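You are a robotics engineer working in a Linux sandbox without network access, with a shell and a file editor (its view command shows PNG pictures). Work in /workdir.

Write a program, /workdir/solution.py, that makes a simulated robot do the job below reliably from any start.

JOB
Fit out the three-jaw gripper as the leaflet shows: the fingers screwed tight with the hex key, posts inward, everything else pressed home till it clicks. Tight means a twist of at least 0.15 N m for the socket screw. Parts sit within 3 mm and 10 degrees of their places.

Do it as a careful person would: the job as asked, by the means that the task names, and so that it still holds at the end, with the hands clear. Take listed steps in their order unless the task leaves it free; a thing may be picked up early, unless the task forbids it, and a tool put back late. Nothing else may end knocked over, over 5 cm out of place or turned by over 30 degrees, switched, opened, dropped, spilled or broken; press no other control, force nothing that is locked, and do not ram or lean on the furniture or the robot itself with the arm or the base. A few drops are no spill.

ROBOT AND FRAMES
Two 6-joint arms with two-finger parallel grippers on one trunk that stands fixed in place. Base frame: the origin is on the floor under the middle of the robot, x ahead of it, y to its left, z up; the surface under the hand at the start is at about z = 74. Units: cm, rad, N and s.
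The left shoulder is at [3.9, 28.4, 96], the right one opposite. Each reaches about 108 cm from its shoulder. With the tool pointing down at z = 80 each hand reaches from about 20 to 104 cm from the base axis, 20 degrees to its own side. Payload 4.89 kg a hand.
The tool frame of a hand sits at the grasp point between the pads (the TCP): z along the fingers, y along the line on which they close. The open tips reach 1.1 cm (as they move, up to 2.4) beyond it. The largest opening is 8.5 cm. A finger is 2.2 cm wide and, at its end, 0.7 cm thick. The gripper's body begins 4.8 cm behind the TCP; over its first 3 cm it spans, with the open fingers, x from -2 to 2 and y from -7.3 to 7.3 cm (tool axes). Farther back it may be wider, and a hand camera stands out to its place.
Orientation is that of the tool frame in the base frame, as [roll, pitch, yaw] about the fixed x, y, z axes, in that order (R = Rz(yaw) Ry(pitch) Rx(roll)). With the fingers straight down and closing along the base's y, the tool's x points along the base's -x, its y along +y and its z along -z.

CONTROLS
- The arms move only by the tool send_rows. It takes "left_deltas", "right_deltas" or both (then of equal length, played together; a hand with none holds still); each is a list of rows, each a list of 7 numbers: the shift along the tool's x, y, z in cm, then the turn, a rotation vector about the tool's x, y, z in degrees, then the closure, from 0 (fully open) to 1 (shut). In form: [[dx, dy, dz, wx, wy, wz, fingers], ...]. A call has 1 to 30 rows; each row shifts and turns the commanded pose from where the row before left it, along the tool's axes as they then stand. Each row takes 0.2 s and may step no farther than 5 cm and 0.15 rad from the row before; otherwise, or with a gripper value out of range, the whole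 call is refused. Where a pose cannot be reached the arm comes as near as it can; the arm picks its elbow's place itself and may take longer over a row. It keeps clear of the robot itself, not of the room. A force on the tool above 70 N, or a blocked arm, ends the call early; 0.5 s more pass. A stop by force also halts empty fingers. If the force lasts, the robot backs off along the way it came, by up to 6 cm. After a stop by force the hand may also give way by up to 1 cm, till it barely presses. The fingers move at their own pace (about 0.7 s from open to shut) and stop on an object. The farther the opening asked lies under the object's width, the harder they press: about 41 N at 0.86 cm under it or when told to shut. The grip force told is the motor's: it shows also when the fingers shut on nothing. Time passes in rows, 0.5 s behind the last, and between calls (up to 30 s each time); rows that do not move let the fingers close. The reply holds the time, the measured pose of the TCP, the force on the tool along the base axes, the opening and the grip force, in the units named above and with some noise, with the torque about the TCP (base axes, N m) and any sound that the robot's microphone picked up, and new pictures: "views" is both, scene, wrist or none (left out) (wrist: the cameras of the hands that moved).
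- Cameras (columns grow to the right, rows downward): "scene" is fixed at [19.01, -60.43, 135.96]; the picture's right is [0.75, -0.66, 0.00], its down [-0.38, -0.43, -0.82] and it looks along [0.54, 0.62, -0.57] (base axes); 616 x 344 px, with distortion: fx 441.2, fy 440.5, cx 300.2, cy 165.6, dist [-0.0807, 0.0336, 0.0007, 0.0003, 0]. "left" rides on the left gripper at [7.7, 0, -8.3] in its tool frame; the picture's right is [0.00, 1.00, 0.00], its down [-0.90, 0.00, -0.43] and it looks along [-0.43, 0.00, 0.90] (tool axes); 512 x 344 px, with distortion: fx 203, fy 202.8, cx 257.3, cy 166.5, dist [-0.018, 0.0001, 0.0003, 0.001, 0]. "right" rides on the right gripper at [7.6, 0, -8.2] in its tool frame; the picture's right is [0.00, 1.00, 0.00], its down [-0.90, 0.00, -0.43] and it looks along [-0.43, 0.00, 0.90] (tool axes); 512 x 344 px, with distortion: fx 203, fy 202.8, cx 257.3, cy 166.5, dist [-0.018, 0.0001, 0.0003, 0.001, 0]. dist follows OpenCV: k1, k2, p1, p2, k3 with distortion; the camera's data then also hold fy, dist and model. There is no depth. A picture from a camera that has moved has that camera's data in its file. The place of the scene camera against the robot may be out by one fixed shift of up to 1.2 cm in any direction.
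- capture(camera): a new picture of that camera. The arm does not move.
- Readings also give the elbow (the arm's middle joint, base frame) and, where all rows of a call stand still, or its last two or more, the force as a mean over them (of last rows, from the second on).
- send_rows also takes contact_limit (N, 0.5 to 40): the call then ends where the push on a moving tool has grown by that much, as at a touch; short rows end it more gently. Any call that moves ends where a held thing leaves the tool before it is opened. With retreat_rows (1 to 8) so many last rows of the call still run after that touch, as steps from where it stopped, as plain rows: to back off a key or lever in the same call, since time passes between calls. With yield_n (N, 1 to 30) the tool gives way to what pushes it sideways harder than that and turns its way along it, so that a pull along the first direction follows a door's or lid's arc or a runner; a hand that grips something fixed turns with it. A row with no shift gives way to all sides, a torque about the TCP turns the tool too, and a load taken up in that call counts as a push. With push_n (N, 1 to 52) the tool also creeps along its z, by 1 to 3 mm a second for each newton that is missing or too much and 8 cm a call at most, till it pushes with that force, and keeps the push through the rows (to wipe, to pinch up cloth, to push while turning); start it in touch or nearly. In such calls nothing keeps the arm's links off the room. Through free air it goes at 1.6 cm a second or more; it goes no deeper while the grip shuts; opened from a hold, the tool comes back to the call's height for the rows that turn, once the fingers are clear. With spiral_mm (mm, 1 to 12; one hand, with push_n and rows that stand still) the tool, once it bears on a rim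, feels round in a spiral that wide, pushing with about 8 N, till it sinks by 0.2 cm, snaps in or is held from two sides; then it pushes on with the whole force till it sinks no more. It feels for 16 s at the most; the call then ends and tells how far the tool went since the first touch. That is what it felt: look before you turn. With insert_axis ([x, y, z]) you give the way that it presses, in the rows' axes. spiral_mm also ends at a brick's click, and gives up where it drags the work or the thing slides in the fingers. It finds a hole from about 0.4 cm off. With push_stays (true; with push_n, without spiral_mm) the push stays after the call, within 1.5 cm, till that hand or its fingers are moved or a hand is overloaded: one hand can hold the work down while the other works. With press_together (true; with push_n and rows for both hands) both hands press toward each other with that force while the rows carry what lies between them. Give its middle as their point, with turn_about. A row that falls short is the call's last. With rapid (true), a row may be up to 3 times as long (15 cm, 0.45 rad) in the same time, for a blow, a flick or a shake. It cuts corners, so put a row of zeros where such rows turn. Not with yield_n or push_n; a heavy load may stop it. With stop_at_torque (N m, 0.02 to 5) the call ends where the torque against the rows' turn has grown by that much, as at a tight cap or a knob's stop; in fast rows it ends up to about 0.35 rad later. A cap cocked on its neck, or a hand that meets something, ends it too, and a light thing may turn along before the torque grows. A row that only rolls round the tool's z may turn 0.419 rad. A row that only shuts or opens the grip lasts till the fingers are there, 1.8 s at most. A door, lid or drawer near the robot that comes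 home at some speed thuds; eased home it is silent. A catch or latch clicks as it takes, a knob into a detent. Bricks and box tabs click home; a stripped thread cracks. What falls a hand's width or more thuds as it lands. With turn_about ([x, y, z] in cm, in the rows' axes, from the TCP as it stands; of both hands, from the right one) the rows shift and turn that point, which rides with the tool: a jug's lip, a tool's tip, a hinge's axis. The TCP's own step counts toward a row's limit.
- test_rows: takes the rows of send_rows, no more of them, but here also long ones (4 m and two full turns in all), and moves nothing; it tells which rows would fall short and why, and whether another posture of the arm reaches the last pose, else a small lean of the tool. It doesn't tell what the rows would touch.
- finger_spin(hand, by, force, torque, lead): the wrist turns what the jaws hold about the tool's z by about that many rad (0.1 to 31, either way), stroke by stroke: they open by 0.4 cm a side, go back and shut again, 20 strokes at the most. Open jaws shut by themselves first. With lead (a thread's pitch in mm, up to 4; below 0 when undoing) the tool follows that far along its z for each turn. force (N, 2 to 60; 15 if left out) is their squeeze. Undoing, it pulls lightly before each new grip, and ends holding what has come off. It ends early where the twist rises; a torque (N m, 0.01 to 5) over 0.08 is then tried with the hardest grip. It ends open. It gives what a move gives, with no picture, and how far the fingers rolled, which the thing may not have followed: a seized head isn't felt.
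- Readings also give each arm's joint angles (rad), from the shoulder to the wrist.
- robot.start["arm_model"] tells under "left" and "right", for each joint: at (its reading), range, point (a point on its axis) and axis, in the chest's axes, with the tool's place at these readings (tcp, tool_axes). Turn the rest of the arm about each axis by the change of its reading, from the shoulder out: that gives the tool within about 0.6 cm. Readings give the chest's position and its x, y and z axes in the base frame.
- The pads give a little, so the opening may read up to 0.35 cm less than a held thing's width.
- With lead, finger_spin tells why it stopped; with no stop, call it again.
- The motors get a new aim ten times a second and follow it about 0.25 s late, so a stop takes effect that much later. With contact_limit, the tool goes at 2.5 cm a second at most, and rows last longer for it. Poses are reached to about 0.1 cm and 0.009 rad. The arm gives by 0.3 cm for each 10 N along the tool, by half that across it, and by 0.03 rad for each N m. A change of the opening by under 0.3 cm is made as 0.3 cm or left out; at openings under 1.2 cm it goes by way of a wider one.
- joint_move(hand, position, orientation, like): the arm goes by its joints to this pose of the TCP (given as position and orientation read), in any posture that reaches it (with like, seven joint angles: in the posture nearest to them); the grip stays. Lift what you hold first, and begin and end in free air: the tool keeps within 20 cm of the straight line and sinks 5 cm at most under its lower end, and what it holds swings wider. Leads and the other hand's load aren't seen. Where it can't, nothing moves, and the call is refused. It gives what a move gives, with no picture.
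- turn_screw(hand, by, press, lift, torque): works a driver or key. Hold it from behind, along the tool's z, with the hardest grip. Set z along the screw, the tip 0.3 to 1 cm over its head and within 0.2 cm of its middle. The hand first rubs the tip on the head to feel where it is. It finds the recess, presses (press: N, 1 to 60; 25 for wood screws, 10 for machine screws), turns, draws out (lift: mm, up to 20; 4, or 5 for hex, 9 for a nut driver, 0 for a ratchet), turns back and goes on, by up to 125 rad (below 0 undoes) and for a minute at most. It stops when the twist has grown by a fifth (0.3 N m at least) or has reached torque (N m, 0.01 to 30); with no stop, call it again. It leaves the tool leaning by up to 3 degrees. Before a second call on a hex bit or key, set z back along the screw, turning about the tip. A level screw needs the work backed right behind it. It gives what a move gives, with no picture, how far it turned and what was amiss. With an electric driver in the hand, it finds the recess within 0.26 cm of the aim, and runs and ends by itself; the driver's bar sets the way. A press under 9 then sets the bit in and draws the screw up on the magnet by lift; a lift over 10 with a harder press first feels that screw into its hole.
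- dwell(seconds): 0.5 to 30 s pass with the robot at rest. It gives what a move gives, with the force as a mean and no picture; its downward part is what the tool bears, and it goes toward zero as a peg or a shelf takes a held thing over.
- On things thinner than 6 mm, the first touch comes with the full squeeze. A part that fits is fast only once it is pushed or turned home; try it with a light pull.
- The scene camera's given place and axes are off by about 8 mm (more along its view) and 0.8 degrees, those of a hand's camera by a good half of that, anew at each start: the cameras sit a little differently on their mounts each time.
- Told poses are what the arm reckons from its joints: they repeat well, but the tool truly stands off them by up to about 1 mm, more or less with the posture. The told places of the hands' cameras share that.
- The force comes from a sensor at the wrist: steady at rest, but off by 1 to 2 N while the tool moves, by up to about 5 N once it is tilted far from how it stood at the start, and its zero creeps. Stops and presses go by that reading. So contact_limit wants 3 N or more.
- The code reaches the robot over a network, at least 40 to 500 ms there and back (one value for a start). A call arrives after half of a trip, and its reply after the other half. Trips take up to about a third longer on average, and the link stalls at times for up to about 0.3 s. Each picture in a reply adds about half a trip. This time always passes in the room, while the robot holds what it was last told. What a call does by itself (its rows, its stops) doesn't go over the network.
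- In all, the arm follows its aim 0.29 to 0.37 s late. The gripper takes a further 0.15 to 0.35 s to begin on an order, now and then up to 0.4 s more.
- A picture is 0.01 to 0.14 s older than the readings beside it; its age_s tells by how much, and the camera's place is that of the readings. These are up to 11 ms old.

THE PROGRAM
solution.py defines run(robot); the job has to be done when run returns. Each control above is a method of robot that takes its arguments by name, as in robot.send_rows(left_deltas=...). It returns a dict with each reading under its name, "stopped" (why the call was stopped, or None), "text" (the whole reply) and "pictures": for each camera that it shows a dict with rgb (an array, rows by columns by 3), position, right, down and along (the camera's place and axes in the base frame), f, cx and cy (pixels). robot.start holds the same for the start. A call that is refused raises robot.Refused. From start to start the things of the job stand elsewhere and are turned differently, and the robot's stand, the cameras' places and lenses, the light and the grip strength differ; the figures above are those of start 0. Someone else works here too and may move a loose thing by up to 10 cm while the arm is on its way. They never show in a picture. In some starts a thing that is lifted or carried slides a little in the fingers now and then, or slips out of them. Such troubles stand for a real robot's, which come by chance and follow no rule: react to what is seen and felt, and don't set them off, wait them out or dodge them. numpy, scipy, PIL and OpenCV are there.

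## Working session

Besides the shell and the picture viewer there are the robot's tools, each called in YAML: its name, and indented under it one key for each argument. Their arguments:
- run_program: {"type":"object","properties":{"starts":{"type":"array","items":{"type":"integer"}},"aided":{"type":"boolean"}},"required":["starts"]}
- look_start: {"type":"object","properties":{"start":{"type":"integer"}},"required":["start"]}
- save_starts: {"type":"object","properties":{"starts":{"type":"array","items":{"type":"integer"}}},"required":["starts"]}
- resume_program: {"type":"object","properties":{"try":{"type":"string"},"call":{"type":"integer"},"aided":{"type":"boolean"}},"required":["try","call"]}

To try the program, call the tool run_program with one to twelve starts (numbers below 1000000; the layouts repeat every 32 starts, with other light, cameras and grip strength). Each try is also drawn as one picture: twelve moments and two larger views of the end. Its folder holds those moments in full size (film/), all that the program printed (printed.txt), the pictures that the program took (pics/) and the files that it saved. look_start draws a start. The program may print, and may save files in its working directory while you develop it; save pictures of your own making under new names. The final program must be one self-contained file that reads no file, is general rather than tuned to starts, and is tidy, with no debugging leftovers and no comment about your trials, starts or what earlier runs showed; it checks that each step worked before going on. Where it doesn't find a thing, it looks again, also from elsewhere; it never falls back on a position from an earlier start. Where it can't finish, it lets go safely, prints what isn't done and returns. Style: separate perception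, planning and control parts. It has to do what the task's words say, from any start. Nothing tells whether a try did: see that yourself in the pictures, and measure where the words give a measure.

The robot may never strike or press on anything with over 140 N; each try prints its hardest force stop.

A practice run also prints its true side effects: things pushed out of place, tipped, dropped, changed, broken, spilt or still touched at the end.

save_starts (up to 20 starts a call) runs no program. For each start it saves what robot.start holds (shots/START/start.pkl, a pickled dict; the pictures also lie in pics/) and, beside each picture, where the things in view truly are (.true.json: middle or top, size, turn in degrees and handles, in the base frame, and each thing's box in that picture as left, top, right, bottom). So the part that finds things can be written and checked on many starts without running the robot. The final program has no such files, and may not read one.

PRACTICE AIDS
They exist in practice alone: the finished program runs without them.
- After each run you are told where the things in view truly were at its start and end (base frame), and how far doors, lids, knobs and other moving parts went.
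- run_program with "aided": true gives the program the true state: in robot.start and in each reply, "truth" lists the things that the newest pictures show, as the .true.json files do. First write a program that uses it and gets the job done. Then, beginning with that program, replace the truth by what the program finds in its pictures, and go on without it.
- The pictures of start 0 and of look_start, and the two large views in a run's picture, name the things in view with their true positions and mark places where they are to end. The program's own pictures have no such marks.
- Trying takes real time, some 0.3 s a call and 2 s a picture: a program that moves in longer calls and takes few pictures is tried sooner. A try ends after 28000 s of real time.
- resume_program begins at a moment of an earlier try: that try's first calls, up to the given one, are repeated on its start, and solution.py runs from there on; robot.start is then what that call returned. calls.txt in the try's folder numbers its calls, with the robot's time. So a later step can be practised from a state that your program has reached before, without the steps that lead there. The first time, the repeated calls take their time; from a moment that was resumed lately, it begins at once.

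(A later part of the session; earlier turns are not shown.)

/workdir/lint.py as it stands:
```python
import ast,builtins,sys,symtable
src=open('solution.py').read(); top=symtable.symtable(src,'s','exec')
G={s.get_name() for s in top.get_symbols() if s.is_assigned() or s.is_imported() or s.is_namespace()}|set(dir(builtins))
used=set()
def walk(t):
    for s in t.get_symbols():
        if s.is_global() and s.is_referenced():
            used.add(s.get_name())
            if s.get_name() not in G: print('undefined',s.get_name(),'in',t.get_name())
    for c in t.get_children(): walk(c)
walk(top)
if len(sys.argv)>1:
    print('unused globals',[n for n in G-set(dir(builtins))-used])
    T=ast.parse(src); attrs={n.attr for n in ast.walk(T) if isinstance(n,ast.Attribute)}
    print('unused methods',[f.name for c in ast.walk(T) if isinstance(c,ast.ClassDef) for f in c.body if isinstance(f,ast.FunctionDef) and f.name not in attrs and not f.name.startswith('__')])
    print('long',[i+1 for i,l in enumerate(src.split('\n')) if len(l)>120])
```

```bash
cd /workdir; grep -E "DROP|ALOFT|RESULT|END|PRINT|Traceback" runs/030_start*/log.txt | cut -c1-220
```

```text
runs/030_start1/log.txt:DROP pin [ 1.  -3.5  6. ]
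runs/030_start1/log.txt:ALOFT [('pin', np.float64(0.33), [0.9, -3.3, 6.7])] TOP [('dowel pin', [1.0, -3.3, 6.5], 90)]
runs/030_start1/log.txt:PRINT Trouble: the fingers did not close on the pin
runs/030_start1/log.txt:ALOFT [('pin', np.float64(0.34), [1.1, -3.1, 6.7])] TOP [('dowel pin', [1.1, -3.0, 6.5], 90)]
runs/030_start1/log.txt:RESULT pin True
runs/030_start1/log.txt:DROP finger [1.4 3.8 6. ]
runs/030_start1/log.txt:ALOFT [] TOP []
runs/030_start1/log.txt:RESULT finger True
runs/030_start1/log.txt:END []
runs/030_start10/log.txt:DROP pad [ 1.5 -3.5  6. ]
runs/030_start10/log.txt:ALOFT [('pad', np.float64(0.51), [1.3, -3.2, 6.9])] TOP [('orange finger pad', [1.2, -3.3, 6.9], 0)]
runs/030_start10/log.txt:RESULT pad True
runs/030_start10/log.txt:DROP pin [ 2.4 -2.9  6. ]
runs/030_start10/log.txt:ALOFT [('pin', np.float64(0.2), [2.1, -3.5, 6.5])] TOP [('dowel pin', [2.0, -3.5, 6.5], 90)]
runs/030_start10/log.txt:RESULT pin True
runs/030_start10/log.txt:END []
runs/030_start11/log.txt:DROP blue coupling [1.  3.4 6. ]
runs/030_start11/log.txt:ALOFT [('blue coupling', np.float64(0.44), [2.0, 4.4, 6.7])] TOP [('blue air coupling', [2.0, 4.4, 6.8], 90)]
runs/030_start11/log.txt:RESULT blue coupling True
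runs/030_start11/log.txt:DROP pin [ 1.1 -3.1  6. ]
runs/030_start11/log.txt:ALOFT [('pin', np.float64(0.3), [1.1, -2.9, 6.7])] TOP [('dowel pin', [1.1, -3.0, 6.5], 90)]
runs/030_start11/log.txt:RESULT pin True
runs/030_start11/log.txt:END []
runs/030_start13/log.txt:DROP finger [-4.   0.2  6. ]
runs/030_start13/log.txt:ALOFT [] TOP []
runs/030_start13/log.txt:RESULT finger True
runs/030_start13/log.txt:DROP pin [-3.3 -0.2  6. ]
runs/030_start13/log.txt:ALOFT [('pin', np.float64(0.27), [-3.5, -1.2, 6.6])] TOP [('dowel pin', [-3.6, -1.2, 6.5], 90)]
runs/030_start13/log.txt:RESULT pin True
runs/030_start13/log.txt:END []
runs/030_start14/log.txt:DROP pusher [1.4 3.9 6. ]
runs/030_start14/log.txt:ALOFT [('pusher', np.float64(0.51), [2.6, 3.7, 7.2])] TOP [('brass pusher', [2.5, 3.7, 7.2], 90)]
runs/030_start14/log.txt:RESULT pusher True
runs/030_start14/log.txt:DROP pin [-4.1 -0.1  6. ]
runs/030_start14/log.txt:ALOFT [('pin', np.float64(0.26), [-4.1, -0.1, 6.6])] TOP [('dowel pin', [-4.1, -0.2, 6.5], 90)]
runs/030_start14/log.txt:RESULT pin True
runs/030_start14/log.txt:END []
runs/030_start20/log.txt:PRINT the fingers did not close on the pin
runs/030_start20/log.txt:ALOFT [] TOP []
runs/030_start20/log.txt:RESULT pin True
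runs/030_start20/log.txt:DROP screw [1.6 3.6 6. ]
runs/030_start20/log.txt:ALOFT [('screw', np.float64(0.2), [0.9, 3.5, 6.4])] TOP [('socket screw', [1.4, 3.9, 6.5], 81)]
runs/030_start20/log.txt:RESULT screw True
runs/030_start20/log.txt:END []
runs/030_start24/log.txt:DROP pad [ 2.2 -2.7  6. ]
runs/030_start24/log.txt:ALOFT [('pad', np.float64(0.48), [2.2, -2.6, 6.9])] TOP [('orange finger pad', [2.2, -2.7, 6.9], 0)]
runs/030_start24/log.txt:RESULT pad True
runs/030_start24/log.txt:DROP screw [2.4 3.2 6. ]
runs/030_start24/log.txt:ALOFT [('screw', np.float64(0.15), [2.2, 3.6, 6.5])] TOP [('socket screw', [2.1, 3.5, 6.5], 81)]
runs/030_start24/log.txt:RESULT screw True
runs/030_start24/log.txt:END []
runs/030_start3/log.txt:DROP pusher [-3.8  0.3  6. ]
runs/030_start3/log.txt:ALOFT [('pusher', np.float64(0.5), [-4.0, 0.5, 7.2])] TOP [('brass pusher', [-4.0, 0.5, 7.2], 90)]
runs/030_start3/log.txt:RESULT pusher True
runs/030_start3/log.txt:DROP finger [-4.   0.3  6. ]
runs/030_start3/log.txt:ALOFT [('finger', np.float64(0.48), [-4.6, 0.8, 8.3])] TOP [('gripper finger', [-4.5, 0.8, 8.3], 0)]
runs/030_start3/log.txt:RESULT finger True
runs/030_start3/log.txt:END []
runs/030_start5/log.txt:DROP blue coupling [1.9 3.4 6. ]
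runs/030_start5/log.txt:ALOFT [('blue coupling', np.float64(0.36), [3.5, 3.5, 6.8])] TOP [('blue air coupling', [3.5, 3.7, 6.8], 90)]
runs/030_start5/log.txt:RESULT blue coupling True
runs/030_start5/log.txt:PRINT the fingers did not close on the pin
runs/030_start5/log.txt:ALOFT [] TOP []
runs/030_start5/log.txt:RESULT pin True
runs/030_start5/log.txt:END []
runs/030_start9/log.txt:DROP finger [ 1.6 -3.8  6. ]
runs/030_start9/log.txt:ALOFT [] TOP []
runs/030_start9/log.txt:RESULT finger True
runs/030_start9/log.txt:PRINT the fingers did not close on the pad
runs/030_start9/log.txt:ALOFT [] TOP []
runs/030_start9/log.txt:RESULT pad True
runs/030_start9/log.txt:END []
```

```bash
cd /workdir; ls; wc -l src/*.py; cat dev_src/x_top2.py
```

```text
allp.pkl
build.py
core.py
core_v1.py
crop.py
det.pkl
dev.py
dev_src
dump.py
e1.py
e2.py
e3.py
ed.py
feas.txt
first.txt
first_old.txt
fp.txt
geo.py
hubs.pkl
later.txt
leaf.pkl
lg.py
lib0.py
lib1.py
lint.py
log.txt
mkstate.py
mos.py
o.png
o1.txt
o2.txt
pics
runs
shots
solution.py
sp.py
src
src_v1
src_v2
src_v3
src_v4
start0
stats.py
summ.py
t1.py
t_27.py
t_27b.py
t_49.py
t_al.py
t_amb.py
t_c.py
t_cal.py
t_cal2.py
t_click.py
t_close.py
t_close2.py
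t_col.py
t_dbg.py
t_det.py
t_dl.py
t_drop.py
t_feas.py
t_feas2.py
t_fix.py
t_fp.py
t_gs.py
t_hard.py
t_hold.py
t_inv.py
t_inv2.py
t_key.py
t_keyreach.py
t_map.py
t_mkdet.py
t_ov.py
t_pad.py
t_pin.py
t_pin2.py
t_pin3.py
t_plan.py
t_s.py
t_scr0.py
t_scr1.py
t_scr2.py
t_show.py
t_st.py
t_tip.py
t_top.py
t_top2.py
t_top3.py
t_tr.py
t_why.py
tg.py
tri.py
up.py
v
   292 src/a_base.py
   673 src/b_see.py
   456 src/c_plan.py
   123 src/d_control.py
   606 src/e_job.py
  2150 total
def run(robot):
    robot = Recorder(robot); job = Dev(robot); H = job.hands
    rng = np.random.default_rng(int(abs(robot.start['left_position'][0]) * 100))
    try:
        job.get_bearings(); B, P = job.bench, job.planner
        kinds = [PIN, SCREW, FINGER, PAD, PUSHER, BLUE, PIN, SCREW]; rng.shuffle(kinds)
        for kind in kinds[:2]:
            try:
                part = first(p for p in B.loose(kind) if P.any_grip(p))
                grip = part and job.grasp(part, P.any_grip)
                if not grip: continue
                hand = grip.hand; held = job.held[hand][1]
                spot = B.frame @ (towards(rng.choice([60, 180, 300]) + rng.uniform(-15, 15)) * rng.uniform(3.2, 4.2) + 6 * UP)
                turned = Pose(R=tool(free_yaw(hand, spot) + rng.uniform(-80, 80)))
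                pose = turned.shifted(spot - turned @ held.p + UP * (rng.uniform(2.2, 3.5) + 1.5 * (kind is FINGER)))
                H.go({hand: H.way_to(hand, pose.at_height(TRAVEL))}); H.touch(hand, pose, 4, 0.5)
                H.set_gap(hand, H.gap(hand) + 1.0); del job.held[hand]; H.back_off(hand, 6)
                log('DROP', kind.name, B.frame.local(spot).round(1))
            except job.troubles as e:
                log('PRINT', e); job.recover()
            def clear():
                log('ALOFT', [(p.kind.name, round(p.quality, 2), B.frame.local(p.pose.p).round(1).tolist()) for p in B.parts if p.aloft],
                    'TOP', [(t['name'], B.frame.local(vec(*t['centre'])).round(1).tolist(), t['tilt']) for t in robot.truth if t['centre'][2] > 77.5 and kind_of(t) and 'key' not in t['name']])
                while any(p.aloft for p in B.loose(kind)):
                    job.relocate(first(p for p in B.loose(kind) if p.aloft))
            job.upset = True
            log('RESULT', kind.name, job.attempt(clear, tries=3))
        robot.tag = 'end'; job.survey(B.frame.p)
        log('END', [(t['name'], B.frame.local(vec(*t['centre'])).round(1).tolist(), t['tilt']) for t in robot.truth if t['centre'][2] > 77.5 and kind_of(t) and 'key' not in t['name']])
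    except Exception:
        log(traceback.format_exc())
```

```bash
cd /workdir; cat src/a_base.py
```

```text
"""Fits out the three-jaw gripper as its leaflet shows.

Lengths are in cm, angles in degrees, forces in N. The parts of this file:
geometry and models, perception, planning, control, and the job itself.
"""
import itertools
from contextlib import suppress
from copy import copy
from dataclasses import dataclass, field
from functools import cache

import cv2
import numpy as np
from scipy import ndimage
from scipy.optimize import least_squares
from scipy.spatial.transform import Rotation

# ======================================================================
# Geometry
# ======================================================================

X, Y, UP = np.eye(3)
DOWN = np.diag([-1.0, 1.0, -1.0])
SIDE = {"left": 1, "right": -1}
OTHER = {"left": "right", "right": "left"}


class Failed(Exception):
    """A step that did not work."""


def vec(*values):
    return np.array(values, float)


def norm(v):
    return np.linalg.norm(v, axis=-1)


def unit(v):
    return v / (norm(v)[..., None] + 1e-12)


def wrap(angle):
    return (angle + 180) % 360 - 180


def turn(axis, angle=1.0):
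    return Rotation.from_rotvec(np.radians(angle) * np.asarray(axis, float)).as_matrix()


def turn_vector(R):
    return np.degrees(Rotation.from_matrix(R).as_rotvec())


def swing(a, b):
    """The turn vector that takes one direction to another by the shortest way."""
    return unit(np.cross(a, b)) * np.degrees(np.arccos(np.clip(a @ b, -1, 1)))


def tilt_of(v):
    return np.degrees(np.arccos(np.clip(v[..., 2], -1, 1)))


def heading(v):
    return float(np.degrees(np.arctan2(v[1], v[0])))


def towards(angle):
    return turn(UP, angle)[:, 0]


def tool(yaw=0.0, pitch=0.0, roll=0.0):
    """Fingers down, the camera looking along yaw; pitch swings the fingers that way."""
    return turn(UP, yaw) @ turn(Y, -pitch) @ turn(X, roll) @ DOWN


class Pose:
    def __init__(self, p=(0, 0, 0), R=None):
        self.p = np.array(p, float)
        self.R = np.eye(3) if R is None else R

    def __matmul__(self, other):
        if isinstance(other, Pose):
            return Pose(self.R @ other.p + self.p, self.R @ other.R)
        return np.asarray(other, float) @ self.R.T + self.p

    def inverse(self):
        return Pose(-self.p @ self.R, self.R.T)

    def local(self, points):
        return (points - self.p) @ self.R

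    def shifted(self, shift):
        return Pose(self.p + shift, self.R)

    def ahead(self, distance):
        return self.shifted(self.R[:, 2] * distance)

    def at_height(self, z):
        return Pose([*self.p[:2], z], self.R)


def is_near(a, b, distance, angle):
    return norm(a.p - b.p) < distance and norm(turn_vector(a.R.T @ b.R)) < angle


def ring(radius, z, count, centre=(0, 0)):
    a = np.arange(count) * 2 * np.pi / count
    return np.c_[centre[0] + radius * np.cos(a), centre[1] + radius * np.sin(a), np.full(count, z)]


class Solid:
    """A box, or a cylinder about its own z."""

    def __init__(self, pose, half, is_round=False):
        self.pose, self.half, self.is_round = pose, np.array(half, float), is_round

    def placed(self, pose):
        return Solid(pose @ self.pose, self.half, self.is_round)

    def distance(self, points):
        q = np.abs(self.pose.local(points))
        if self.is_round:
            d = np.stack([np.hypot(q[..., 0], q[..., 1]), q[..., 2]], -1) - self.half[1:]
        else:
            d = q - self.half
        return norm(np.maximum(d, 0)) + np.minimum(d.max(-1), 0)

    def face(self, way):
        """The flat face that looks most nearly this way; None if that is a cylinder's round side."""
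        local = way @ self.pose.R
        axis = np.eye(3)[np.abs(local).argmax()]
        if self.is_round and not axis[2]:
            return None
        return Solid(self.pose @ Pose(axis * self.half * np.sign(local)), self.half * (1 - axis), self.is_round)

    def corners(self):
        if self.is_round:
            return self.pose @ (np.vstack([ring(1, -1, 24), ring(1, 1, 24)]) * self.half)
        return self.pose @ (np.array(list(itertools.product((-1, 1), repeat=3))) * self.half)

    def skin(self, spacing):
        """Points all over the surface."""
        ticks = [np.linspace(-1, 1, int(np.ceil(2 * h / spacing)) + 1) for h in self.half]
        q = np.stack(np.meshgrid(*ticks), -1).reshape(-1, 3)
        q = q[np.abs(q).max(1) == 1]
        if self.is_round:
            q[:, :2] = unit(q[:, :2]) * np.abs(q[:, :2]).max(1, keepdims=True)
        return self.pose @ (q * self.half)


def box(x0, x1, y0, y1, z0, z1):
    low, high = vec(x0, y0, z0), vec(x1, y1, z1)
    return Solid(Pose((low + high) / 2), np.abs(high - low) / 2)


def rod(radius, z0, z1, x=0.0, y=0.0):
    return Solid(Pose([x, y, (z0 + z1) / 2]), [radius, radius, abs(z1 - z0) / 2], True)


def placed(solids, pose):
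    return [s.placed(pose) for s in solids]


def clearance(solids, points):
    return np.min([s.distance(points) for s in solids], axis=0)


# ======================================================================
# Models: the fixture (origin on the table under its hub), the parts and the hand
# ======================================================================

TABLE = 74.0
JAWS = [Pose(R=turn(UP, angle)) for angle in (0, 120, 240)]
JAW_TOP, BODY_TOP, PORT_TOP, PLATE_TOP = 7.4, 6.0, 4.0, 0.8
PIN_RADIUS, SCREW_RADIUS = 4.5, 6.1
OPEN_PORT, SHUT_PORT = vec(-7.93, 2.4, PORT_TOP), vec(-7.93, -2.4, PORT_TOP)

PLATE = box(-10.5, 7.2, -8, 8, 0, PLATE_TOP)
TRAYS = [box(-2.7, 5.7, 15.1, 27.9, 0, 1.6), box(-11.3, -7.7, 19.15, 28.35, 0, 1.3)]
BODY = rod(6.2, 0, BODY_TOP)
PORT_BLOCK = box(-10.2, -6.2, -4.8, 4.8, 0, PORT_TOP)
JAW_BARS = [box(1.8, 7.2, -1.1, 1.1, BODY_TOP, JAW_TOP).placed(jaw) for jaw in JAWS]
CROWN = [rod(1.4, BODY_TOP, JAW_TOP), *JAW_BARS]
TOWER = [BODY, PORT_BLOCK, box(-6.3, -5, -2, 2, 0, 3.5), *CROWN]
NOOK = box(-6.2, -4.4, -4.6, 4.6, 0, 1.2)
BOLTS = [rod(0.6, 0, 1.2, x, y) for x in (-9.3, 6) for y in (-6.9, 6.9)]
BODY_LID = rod(5.65, BODY_TOP, BODY_TOP)
TOP_BOLTS = [rod(0.45, BODY_TOP, 6.1, -4.5).placed(jaw) for jaw in JAWS]
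SOCKETS = [rod(0.25, 1.1, 1.2, *bolt.pose.p[:2]) for bolt in BOLTS]
FIXTURE = [PLATE, *TRAYS, *TOWER]

TRAY_HOLES = [rod(0.7, 1.5, 1.6, 1.5 + x, 21.5 + y) for x in (-2.2, 2.2) for y in (-4.2, 0, 4.2)] + [
    rod(0.7, 1.2, 1.3, -9.5, 23.75 + y) for y in (-2.76, 2.76)]


# A posture is how far a part's z is tipped from the vertical, and how the part is turned about that z.
UPRIGHT, LEANING, LYING, INVERTED = (0, 0), (1, 0), (90, 0), (180, 0)


def attitude(posture):
    return turn(Y, posture[0]) @ turn(UP, posture[1])


@dataclass(eq=False)
class Kind:
    """A part's shape about its middle, with z up as it is mounted."""
    name: str
    pieces: list            # (solid, material), stacked along z; a solid without thickness is a hole's mouth
    postures: list          # the ways it comes to rest; it can be put to use from the first

    @property
    def lies(self):
        return self.postures[0] != UPRIGHT

    @property
    def solids(self):
        return [solid for solid, _ in self.pieces if solid.half[2] > 0]

    @property
    def is_round(self):
        return all(solid.is_round for solid in self.solids)

    @property
    def half_length(self):
        return max(s.pose.p[2] + s.half[2] for s in self.solids)

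    def radius(self, z):
        return np.max([s.half[1] * (np.abs(z - s.pose.p[2]) <= s.half[2] + 1e-6) for s in self.solids], axis=0)

    def tipped(self, up):
        """How far it is from the posture in which it is of use, given the vertical in its own frame."""
        if self.lies and self.is_round:
            return np.abs(tilt_of(up) - 90)
        return tilt_of(np.abs(up) @ attitude(self.postures[0]).T if self.lies else up)

    def centre(self, material=None):
        """The centre of its volume, or of its pieces of one material."""
        solids = [solid for solid, made_of in self.pieces if material in (None, made_of)]
        volumes = [solid.half.prod() * (np.pi / 4 if solid.is_round else 1) for solid in solids]
        return np.average([solid.pose.p for solid in solids], axis=0, weights=volumes)


def coupling(colour):
    return Kind(colour + " coupling", [(rod(0.5, -1.8, -0.6), "steel"), (rod(0.8, -0.6, 0.2), "steel"),
                                       (rod(0.8, 0.2, 1.8), colour)], [LYING, INVERTED, UPRIGHT])


POST, SCREW_HOLE, BAR_TOP = -1.7, 1.6, -1.15
BLUE, RED = coupling("blue"), coupling("red")
PUSHER = Kind("pusher", [(rod(0.8, -1.7, -0.5), "amber"), (rod(1.2, -0.5, 1.7), "amber")], [LYING, INVERTED, UPRIGHT])
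PIN = Kind("pin", [(rod(0.5, -1.35, 1.35), "steel")], [LYING, UPRIGHT])
SCREW = Kind("screw", [(rod(0.39, -1.45, 0.65), "black"), (rod(0.65, 0.65, 1.45), "black")], [LYING, INVERTED])
PAD = Kind("pad", [(rod(0.9, -0.95, 0.95), "amber")], [UPRIGHT, LYING])
FINGER = Kind("finger", [(box(-2.6, 2.6, -1, 1, -2.3, BAR_TOP), "steel"),
                         (rod(0.5, BAR_TOP, BAR_TOP), "black"), (rod(0.42, BAR_TOP, BAR_TOP, SCREW_HOLE), "black"),
                         (rod(0.8, BAR_TOP, 1.1, POST), "steel"), (rod(0.5, 1.1, 2.3, POST), "steel")],
              [UPRIGHT, (90, 90), (90, -90), (90, 180), LEANING])
KEY = Kind("key", [(box(-3.15, 3.15, -0.95, 0.95, 3.4, 5), "yellow")], [UPRIGHT])
LOOSE_KEY = Kind("loose key", [*KEY.pieces, (rod(0.35, -5, 3.4), "black")], [(90, 90), (70, 0), INVERTED])
HOLDER = Kind("key holder", [(box(-2.8, 2.8, -2.8, 2.8, -2.25, 2.25), "grey")], [UPRIGHT])
KEY_TIP, KEY_HEIGHT = vec(0, 0, -5), 5.5
KEY_STAND = [LOOSE_KEY.solids[1], HOLDER.solids[0].placed(Pose((HOLDER.half_length - KEY_HEIGHT) * UP))]

# Where the parts' middles come to be; a screw's place is where it rests before it is turned.
PLACES = {BLUE: [Pose(OPEN_PORT + 0.6 * UP)], RED: [Pose(SHUT_PORT + 0.6 * UP)], PUSHER: [Pose(7.9 * UP)],
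          PIN: [jaw @ Pose([PIN_RADIUS, 0, 7.3]) for jaw in JAWS],
          FINGER: [jaw @ Pose([PIN_RADIUS, 0, 9.7]) for jaw in JAWS],
          SCREW: [jaw @ Pose([SCREW_RADIUS, 0, 8.7]) for jaw in JAWS],
          PAD: [jaw @ Pose([PIN_RADIUS + POST, 0, 11.6]) for jaw in JAWS]}

FULL_GAP = 8.5
CAMERA_MOUNT = Pose([7.65, 0, -8.25], turn(Y, -25.45) @ turn(UP, 90))


def tip_reach(gap):
    """How far the fingertips stand beyond the TCP."""
    return float(np.interp(gap, [0, 2, 3.4, 6, FULL_GAP], [2.4, 2.4, 2.32, 1.88, 1.1]))


def hand_solids(gap):
    """Four finger pieces, then the linkages, the body and the camera, in the tool frame."""
    tip, face = tip_reach(gap), gap / 2
    fingers, links = [], []
    for s in (1, -1):
        fingers += [box(-1.1, 1.1, s * face, s * (face + 0.75), tip - 3.8, tip),
                    box(-1.1, 1.1, s * (face + 0.6), s * (face + 1.5), tip - 4, tip - 0.7)]
        links += [box(-1.8, 1.8, s * (face + 0.3), s * (face + 3.3), tip - 6.3, tip - 3.8),
                  box(-2, 2, s * 1.5, s * (6.5 + gap / 10), -10, -4.2)]
    return [*fingers, *links, box(-2, 2, -4, 4, -8, -4.8), rod(4.3, -18, -7.8),
            box(4, 11, -2.6, 2.6, -14.5, -7)]
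```

```bash
cd /workdir; python3 build.py final; python3 lint.py x; cat build.py; cp -r src src_v5; wc -l solution.py
```

```text
unused globals ['run']
unused methods []
long []
import sys,glob
# build.py [extra files] -> solution.py ; always also writes core.py (without extras)
core=''.join(open(f).read() for f in sorted(glob.glob('/workdir/src/[a-z]_*.py')))
open('/workdir/core.py','w').write(core)
if len(sys.argv)>1:
    open('/workdir/solution.py','w').write(core+''.join('\n\n'+open(f).read() for f in sys.argv[1:] if f!='final'))
2150 solution.py
```

```bash
cd /workdir; sed -n 1,340p src/b_see.py
```

```text
# ======================================================================
# Perception
# ======================================================================

class View:
    """A hand camera's picture, with the tool pose at which it was taken."""

    def __init__(self, picture, hand, tool_pose, mount, gap):
        self.hand, self.tool, self.mount, self.gap = hand, tool_pose, mount, gap
        self.rgb = picture["rgb"].astype(np.float32)
        self.focal = vec(picture["f"], picture.get("fy", picture["f"]))
        self.centre = vec(picture["cx"], picture["cy"])
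        self.dist = vec(*picture.get("dist", [0] * 5))
        self.shape = self.rgb.shape[:2]

    @property
    def camera(self):
        return self.tool @ self.mount

    def project(self, points, camera=None):
        c = (camera or self.camera).local(points)
        depth = np.maximum(c[..., 2], 0.3)
        x, y = c[..., 0] / depth, c[..., 1] / depth
        r2 = np.minimum(x * x + y * y, 4)
        k1, k2, p1, p2 = self.dist[:4]
        k = 1 + k1 * r2 + k2 * r2 * r2
        x_, y_ = np.clip(x, -2, 2), np.clip(y, -2, 2)
        return np.stack([x * k + 2 * p1 * x_ * y_ + p2 * (r2 + 2 * x_ * x_),
                         y * k + 2 * p2 * x_ * y_ + p1 * (r2 + 2 * y_ * y_)], -1) * self.focal + self.centre

    def on_plane(self, pixels, z):
        """Where the rays through these pixels meet a level plane."""
        xy = (np.asarray(pixels, float) - self.centre) / self.focal
        ideal = xy
        for _ in range(2):
            r2 = (ideal ** 2).sum(-1, keepdims=True)
            ideal = xy / (1 + self.dist[0] * r2 + self.dist[1] * r2 * r2)
        camera = self.camera
        rays = np.concatenate([ideal, np.ones_like(ideal[..., :1])], -1) @ camera.R.T
        return camera.p + rays * ((z - camera.p[2]) / np.minimum(rays[..., 2], -1e-3))[..., None]

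    def ground(self):
        return self.on_plane(np.stack(np.indices(self.shape)[::-1], -1), TABLE)

    def cover(self, solids, grow=0):
        """The pixels that these solids cover."""
        mask = np.zeros(self.shape, np.uint8)
        camera = self.camera
        for solid in solids:
            points = solid.corners()
            if camera.local(points)[:, 2].min() < 1:
                points = solid.skin(solid.half.max() / 4)
                points = points[camera.local(points)[:, 2] > 0.5]
            if len(points) > 2:
                hull = cv2.convexHull(np.round(self.project(points) * 16).astype(np.int32))
                cv2.fillConvexPoly(mask, hull, 1, shift=4)
        if grow:
            mask = cv2.dilate(mask, cv2.getStructuringElement(cv2.MORPH_ELLIPSE, (2 * grow + 1,) * 2))
        return mask > 0

    def own_hand(self, grow=4):
        return self.cover(placed(hand_solids(self.gap)[:-1], self.tool), grow)

    def colour(self, blur):
        """Brightness, warmth (red over blue) and greenness, all as logarithms."""
        r, g, b = np.moveaxis(np.log(cv2.GaussianBlur(self.rgb, (0, 0), blur) + 4), -1, 0)
        return np.dstack([(r + g + b) / 3, r - b, g - (r + b) / 2])


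def sample(image, pixels, outside=0.0):
    """Bilinear samples of an image at (column, row) places."""
    flat = np.asarray(pixels, np.float32).reshape(-1, 2)
    count = len(flat)
    flat = np.pad(flat, ((0, -count % 1024), (0, 0))).reshape(-1, 1024, 2)
    values = cv2.remap(image.astype(np.float32), flat, None, cv2.INTER_LINEAR,
                       borderMode=cv2.BORDER_CONSTANT, borderValue=(outside,) * 4)
    return values.reshape(-1, *image.shape[2:])[:count].reshape(*pixels.shape[:-1], *image.shape[2:])


def grid(xs, ys, z=0.0):
    return np.array([(x, y, z) for x in xs for y in ys], float)


def table_colour(colour, usable):
    """The commonest warm colour among the usable pixels."""
    pixels = colour[usable][::3]
    pixels = pixels[pixels[:, 1] > 0.12]
    if len(pixels) < 200:
        raise Failed("the table is not in view")
    mode = np.median(pixels, axis=0)
    for _ in range(4):
        distance = norm((pixels - mode) / vec(0.5, 0.1, 0.04))
        mode = np.median(pixels[distance <= np.median(distance)], axis=0)
    return mode


def find_fixture(views):
    """The fixture's rough pose, by its pattern of dark, steel and bare table."""
    around = grid(np.arange(-13, 10, 1.5), np.arange(-11, 31, 1.5))
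    apart = clearance(FIXTURE, around)
    tops = lambda solids: np.vstack([p[p[:, 2] > p[:, 2].max() - 0.01] for p in (
        Solid(s.pose, s.half - vec(0.5, 0.5, 0), s.is_round).skin(1.3) for s in solids)])
    dark = tops([BODY, *TRAYS])
    pattern = [dark[clearance(CROWN, dark) > 0.8], tops([PORT_BLOCK, *JAW_BARS]),
               around[(apart > 1) & (apart < 3)]]
    evidence = []
    for view in views:
        colour, ground, free = view.colour(1.0), view.ground(), ~view.own_hand(12)
        table = table_colour(colour, free & (np.abs(ground[..., 1]) < 45) & (norm(ground[..., :2]) < 100))
        light, warmth = colour[..., 0] - table[0], colour[..., 1] / table[1]
        grey = np.clip(3 - 4.5 * warmth, -1, 1)
        maps = [np.minimum(grey, np.clip(-4 * light, -1, 1)), np.minimum(grey, np.clip(4 * light + 1, -1, 1)), -grey]
        evidence.append([m * free for m in maps])

    def best_of(places, yaws):
        scores = np.zeros((len(yaws), len(places)))
        for row, yaw in zip(scores, yaws):
            for view, maps in zip(views, evidence):
                for points, image in zip(pattern, maps):
                    row += sample(image, view.project(places[:, None] + points @ turn(UP, yaw).T)).mean(1)
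        i, j = np.unravel_index(scores.argmax(), scores.shape)
        return Pose(places[j], turn(UP, yaws[i]))

    pose = best_of(grid(np.arange(32, 92, 1.5), np.arange(-24, 24.1, 1.5), TABLE), [-12, 0, 12])
    near = np.arange(-2, 2.1, 0.4)
    return best_of(pose.p + grid(near, near), heading(pose.R[:, 0]) + np.arange(-8, 9, 2))


def fixture_edges():
    """Points on the fixture's sharpest edges, each with the way to the bright side of it."""
    def rim(centre, radius, count, bright_outside=True):
        points = ring(radius, centre[2], count, centre)
        return points, unit(points - centre) * (1 if bright_outside else -1)

    def border(solid, spacing):
        points, inward = [], []
        for axis, sign in itertools.product((0, 1), (1, -1)):
            for along in np.arange(0.4 - solid.half[1 - axis], solid.half[1 - axis] - 0.3, spacing):
                q = solid.half * sign * np.eye(3)[axis] + along * np.eye(3)[1 - axis] + solid.half * UP
                points.append(solid.pose @ q)
                inward.append(-sign * solid.pose.R[:, axis])
        return np.array(points), np.array(inward)

    edges = [border(bar, 0.45) for bar in JAW_BARS] + [border(PORT_BLOCK, 0.55)]
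    edges += [rim(UP * JAW_TOP, 1.4, 20, False), rim(UP * JAW_TOP, 0.85, 16)]
    for jaw in JAWS:
        edges += [rim(jaw @ vec(PIN_RADIUS, 0, JAW_TOP), 0.52, 12), rim(jaw @ vec(SCREW_RADIUS, 0, JAW_TOP), 0.38, 8)]
    return [np.vstack(column) for column in zip(*edges)]


def hidden(solids, points, eye):
    """Which points these solids hide from the eye."""
    steps = np.arange(0.4, 9, 0.4)[:, None, None]
    return clearance(solids, points + steps * unit(eye - points)).min(0) < -0.05


def find_edges(view, image, points, across, reach):
    """Searches across each model edge for the steepest rise of the image; gives pixels, normals and rises."""
    pixels = view.project(points)
    along = unit(view.project(points + 0.02 * np.cross(across, UP)) - pixels)
    normal = np.c_[-along[:, 1], along[:, 0]]
    normal *= np.sign((normal * (view.project(points + 0.02 * across) - pixels)).sum(1))[:, None]
    offsets = np.arange(-reach - 0.75, reach + 0.76, 0.25)
    profile = sample(image, pixels[:, None] + offsets[:, None] * normal[:, None], np.nan)
    rise = np.nan_to_num(profile[:, 6:] - profile[:, :-6])
    peak, rows = np.clip(rise.argmax(1), 1, rise.shape[1] - 2), np.arange(len(rise))
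    before, top, after = (rise[rows, peak + k] for k in (-1, 0, 1))
    between = np.clip(0.5 * (before - after) / np.minimum(before - 2 * top + after, -1e-6), -1, 1)
    found = pixels + (offsets[3:-3][peak] + 0.25 * between)[:, None] * normal
    return found, normal, np.where((top >= before) & (top >= after), top, 0)


def fit_edges(views, fixture):
    """Fits one hand's camera mount and the fixture's pose, as that hand reckons it, to its views.

    Gives the share of edges that fit, the fixture's pose and the mount."""
    points, across = fixture_edges()
    mount = views[0].mount
    mount.p, mount.R = CAMERA_MOUNT.p, CAMERA_MOUNT.R
    greys = [cv2.GaussianBlur(view.rgb.mean(2), (0, 0), 0.6) for view in views]
    usable = []
    for view in views:
        world = fixture @ points
        blocked = sample(view.own_hand(14), view.project(world), 1) > 0
        usable.append(~blocked & ~hidden(placed(TOWER, fixture), world, view.camera.p))
    state, rough = np.zeros(11), fixture
    spread = vec(0.5, 0.5, 0.5, 0.3, 0.3, 0.3, 2, 2, 0.05, 3, 0.5)

    def poses(s):
        return CAMERA_MOUNT @ Pose(s[:3], turn(s[3:6])), rough @ Pose(s[6:9], turn(UP, s[9]))

    for reach, farthest in ((14, 22), (10, 22), (6, 22), (3, 22), (5, 60), (3.5, 60), (2.5, 60), (2, 60), (2, 60)):
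        matches = []
        for view, grey, use in zip(views, greys, usable):
            found, normal, rise = find_edges(view, grey, fixture @ points[use], across[use] @ fixture.R.T, reach)
            good = (rise > 0.05 * np.median(grey)) & (norm(view.camera.p - fixture @ (UP * JAW_TOP)) < farthest)
            matches.append((points[use][good], found[good], normal[good]))

        def misfit(s):
            camera, frame = poses(s)
            errors = [((view.project(frame @ model, view.tool @ camera) - found) * normal).sum(1) + s[10]
                      for view, (model, found, normal) in zip(views, matches)]
            return np.concatenate([*errors, np.tile(0.1 * s / spread, 4), np.tile(3 * s[8], 100)])

        state = least_squares(misfit, state, loss="cauchy", f_scale=max(0.35, reach / 6), max_nfev=8).x
        camera, fixture = poses(state)
        mount.p, mount.R = camera.p, camera.R
    fitting = np.abs(misfit(state)[:sum(len(model) for model, _, _ in matches)]) < 0.8
    return fitting.sum() / max(1, sum(use.sum() for use in usable)), fixture, camera


def calibrate(views, rough):
    """Corrects a hand's camera mount in place, trying all round the fixture's rough pose; gives the exact pose."""
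    fits = [fit_edges(views, rough.shifted(shift)) for shift in [0, *ring(1, 0, 6)]]
    share, fixture, camera = max(fits, key=lambda fit: fit[0])
    if share < 0.65:
        raise Failed("the gripper's body was not made out")
    views[0].mount.p, views[0].mount.R = camera.p, camera.R
    return fixture


@dataclass(eq=False)
class Part:
    kind: Kind
    pose: Pose
    quality: float = 0.0    # how plainly it shows, up to about 0.6
    posture: tuple = UPRIGHT
    looks: list = field(default_factory=list)
    aloft: bool = False     # whether it has fallen onto the gripper's body

    @property
    def solids(self):
        return placed(self.kind.solids + (KEY_STAND if self.kind is KEY else []), self.pose)

    @property
    def plain(self):
        return self.quality > (0.1 if self.kind in (PIN, SCREW) else 0.22)

    @property
    def certain(self):
        return self.quality > 0.2

    @property
    def usable(self):
        """Whether it rests in the posture from which it can be put to use."""
        return self.posture == self.kind.postures[0]

    @property
    def axis(self):
        return self.pose.R[:, 2]

    def reverse(self):
        """Takes the part to be the other way round."""
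        if self.kind is KEY:
            self.pose = self.pose @ Pose(R=turn(UP, 180))
        else:
            self.pose, self.posture = self.pose @ Pose(R=turn(X, 180)), (180 - self.posture[0], 0)


def sharpness(ray):
    """How much a view from that far and that steep is worth; 1 from 25 cm straight above."""
    return (25 * np.maximum(ray[..., 2], 0) / (ray ** 2).sum(-1)) ** 3


def plan_view(views, images, points):
    """The mean of what the views show at these points, and the weight behind it; NaN pixels do not count."""
    total, weight = np.zeros(points.shape[:-1]), np.zeros(points.shape[:-1])
    for view, image in zip(views, images):
        seen = sample(image, view.project(points), np.nan)
        w = np.isfinite(seen) * sharpness(view.camera.p - points)
        total += w * np.nan_to_num(seen)
        weight += w
    return total / (weight + 1e-6), weight


class Bench:
    """What stands fast: the fixture, the table's edges, the leaflet, and what has been mounted so far."""

    def __init__(self, fixtures, views):
        self.fixtures = fixtures
        self.frame = Pose(np.mean([f.p for f in fixtures.values()], axis=0), fixtures["left"].R)
        self.mounted, self.parts = [], []
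        self.key = None             # the key as it last stood in its holder
        self.disturbed = False      # whether parts may have fallen into other postures
        self.aloft = False          # whether the top of the gripper's body stands in for the table
        bare, paper = [], []
        for view in views:
            colour, free = view.colour(1.0), ~view.own_hand() & ~view.cover(placed(FIXTURE, self.frame))
            near = norm(self.frame.local(view.ground()) / vec(20, 45, 1)) < 1
            light, warmth, green = np.moveaxis(colour - table_colour(colour, free & near), -1, 0)
            bare.append(np.where(free, (np.abs(warmth) < 0.14) & (np.abs(green) < 0.05), np.nan))
            paper.append(np.where(free, (warmth < -0.15) & (light > 0.25), np.nan))
        self.front = -self.table_end(views, bare, -X, 15, np.arange(-35, 36, 2.0))
        self.back = self.table_end(views, bare, X, 10, np.r_[32:46:1.0, -46:-32:1.0], share=0.6)
        self.left = self.table_end(views, bare, Y, 35, np.arange(-10, 16, 1.0))
        self.right = -self.table_end(views, bare, -Y, 35, np.arange(-15, 11, 1.0))
        self.leaflet = self.find_leaflet(views, paper)

    def table_end(self, views, bare, way, start, across, share=0.5):
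        """How far the bare table goes from the hub in one direction."""
        steps = np.arange(start, 80, 0.5)
        points = steps[:, None, None] * way + across[:, None] * np.cross(UP, way)
        seen = plan_view(views, bare, self.frame @ points)[0].mean(1)
        return steps[np.argmax(ndimage.maximum_filter1d(seen, 5, origin=-2) < share)]

    def find_leaflet(self, views, paper):
        """The leaflet as a leaning slab on a foot, placed by the white rim along its lower edge."""
        def contrast(poses, inside, outside):
            points = np.array([pose @ np.vstack([inside, outside]) for pose in poses])
            seen = plan_view(views, paper, self.frame @ points)[0]
            return poses[np.argmax(seen[:, :len(inside)].mean(1) - seen[:, len(inside):].mean(1))]

        along = np.arange(-15, 16, 1.5)
        edge = contrast([Pose([x, 0, 0], turn(UP, yaw)) for x in np.arange(9, 30, 0.25) for yaw in range(-16, 17)],
                        grid([0.3, 0.7], along), grid([-0.3, -1], along))
        edge = contrast([edge @ Pose([0, y, 0]) for y in np.arange(-12, 12.1, 0.5)],
                        grid([0.3, 0.7], [-20.5, -19, -17, 17, 19, 20.5]),
                        grid([0.3, 0.7], [-25, -23, -22, 22, 23, 25]))
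        slab = box(0, 33, -21.5, 21.5, -0.8, 0.3).placed(Pose(R=turn(Y, -55)))
        return placed([slab, box(-0.2, 20, -22, 22, 0, 0.6)], self.frame @ edge)

    def upper_level(self):
        bench = copy(self)
        bench.aloft = True
        return bench

    def level_of(self, part):
        return self.upper_level() if part.aloft else self

    def floor(self, points):
        """The height of what a part would lie on: the table, the base plate or a tray, or aloft the body's top."""
        local = self.frame.local(points) * vec(1, 1, 0)
        height = np.full(local.shape[:-1], PORT_TOP * self.aloft)
        for solid in (BODY, *CROWN) if self.aloft else (PLATE, *TRAYS):
            middle = solid.pose.p[2]
            height[solid.distance(local + middle * UP) < 0] = middle + solid.half[2]
        return TABLE + height
```

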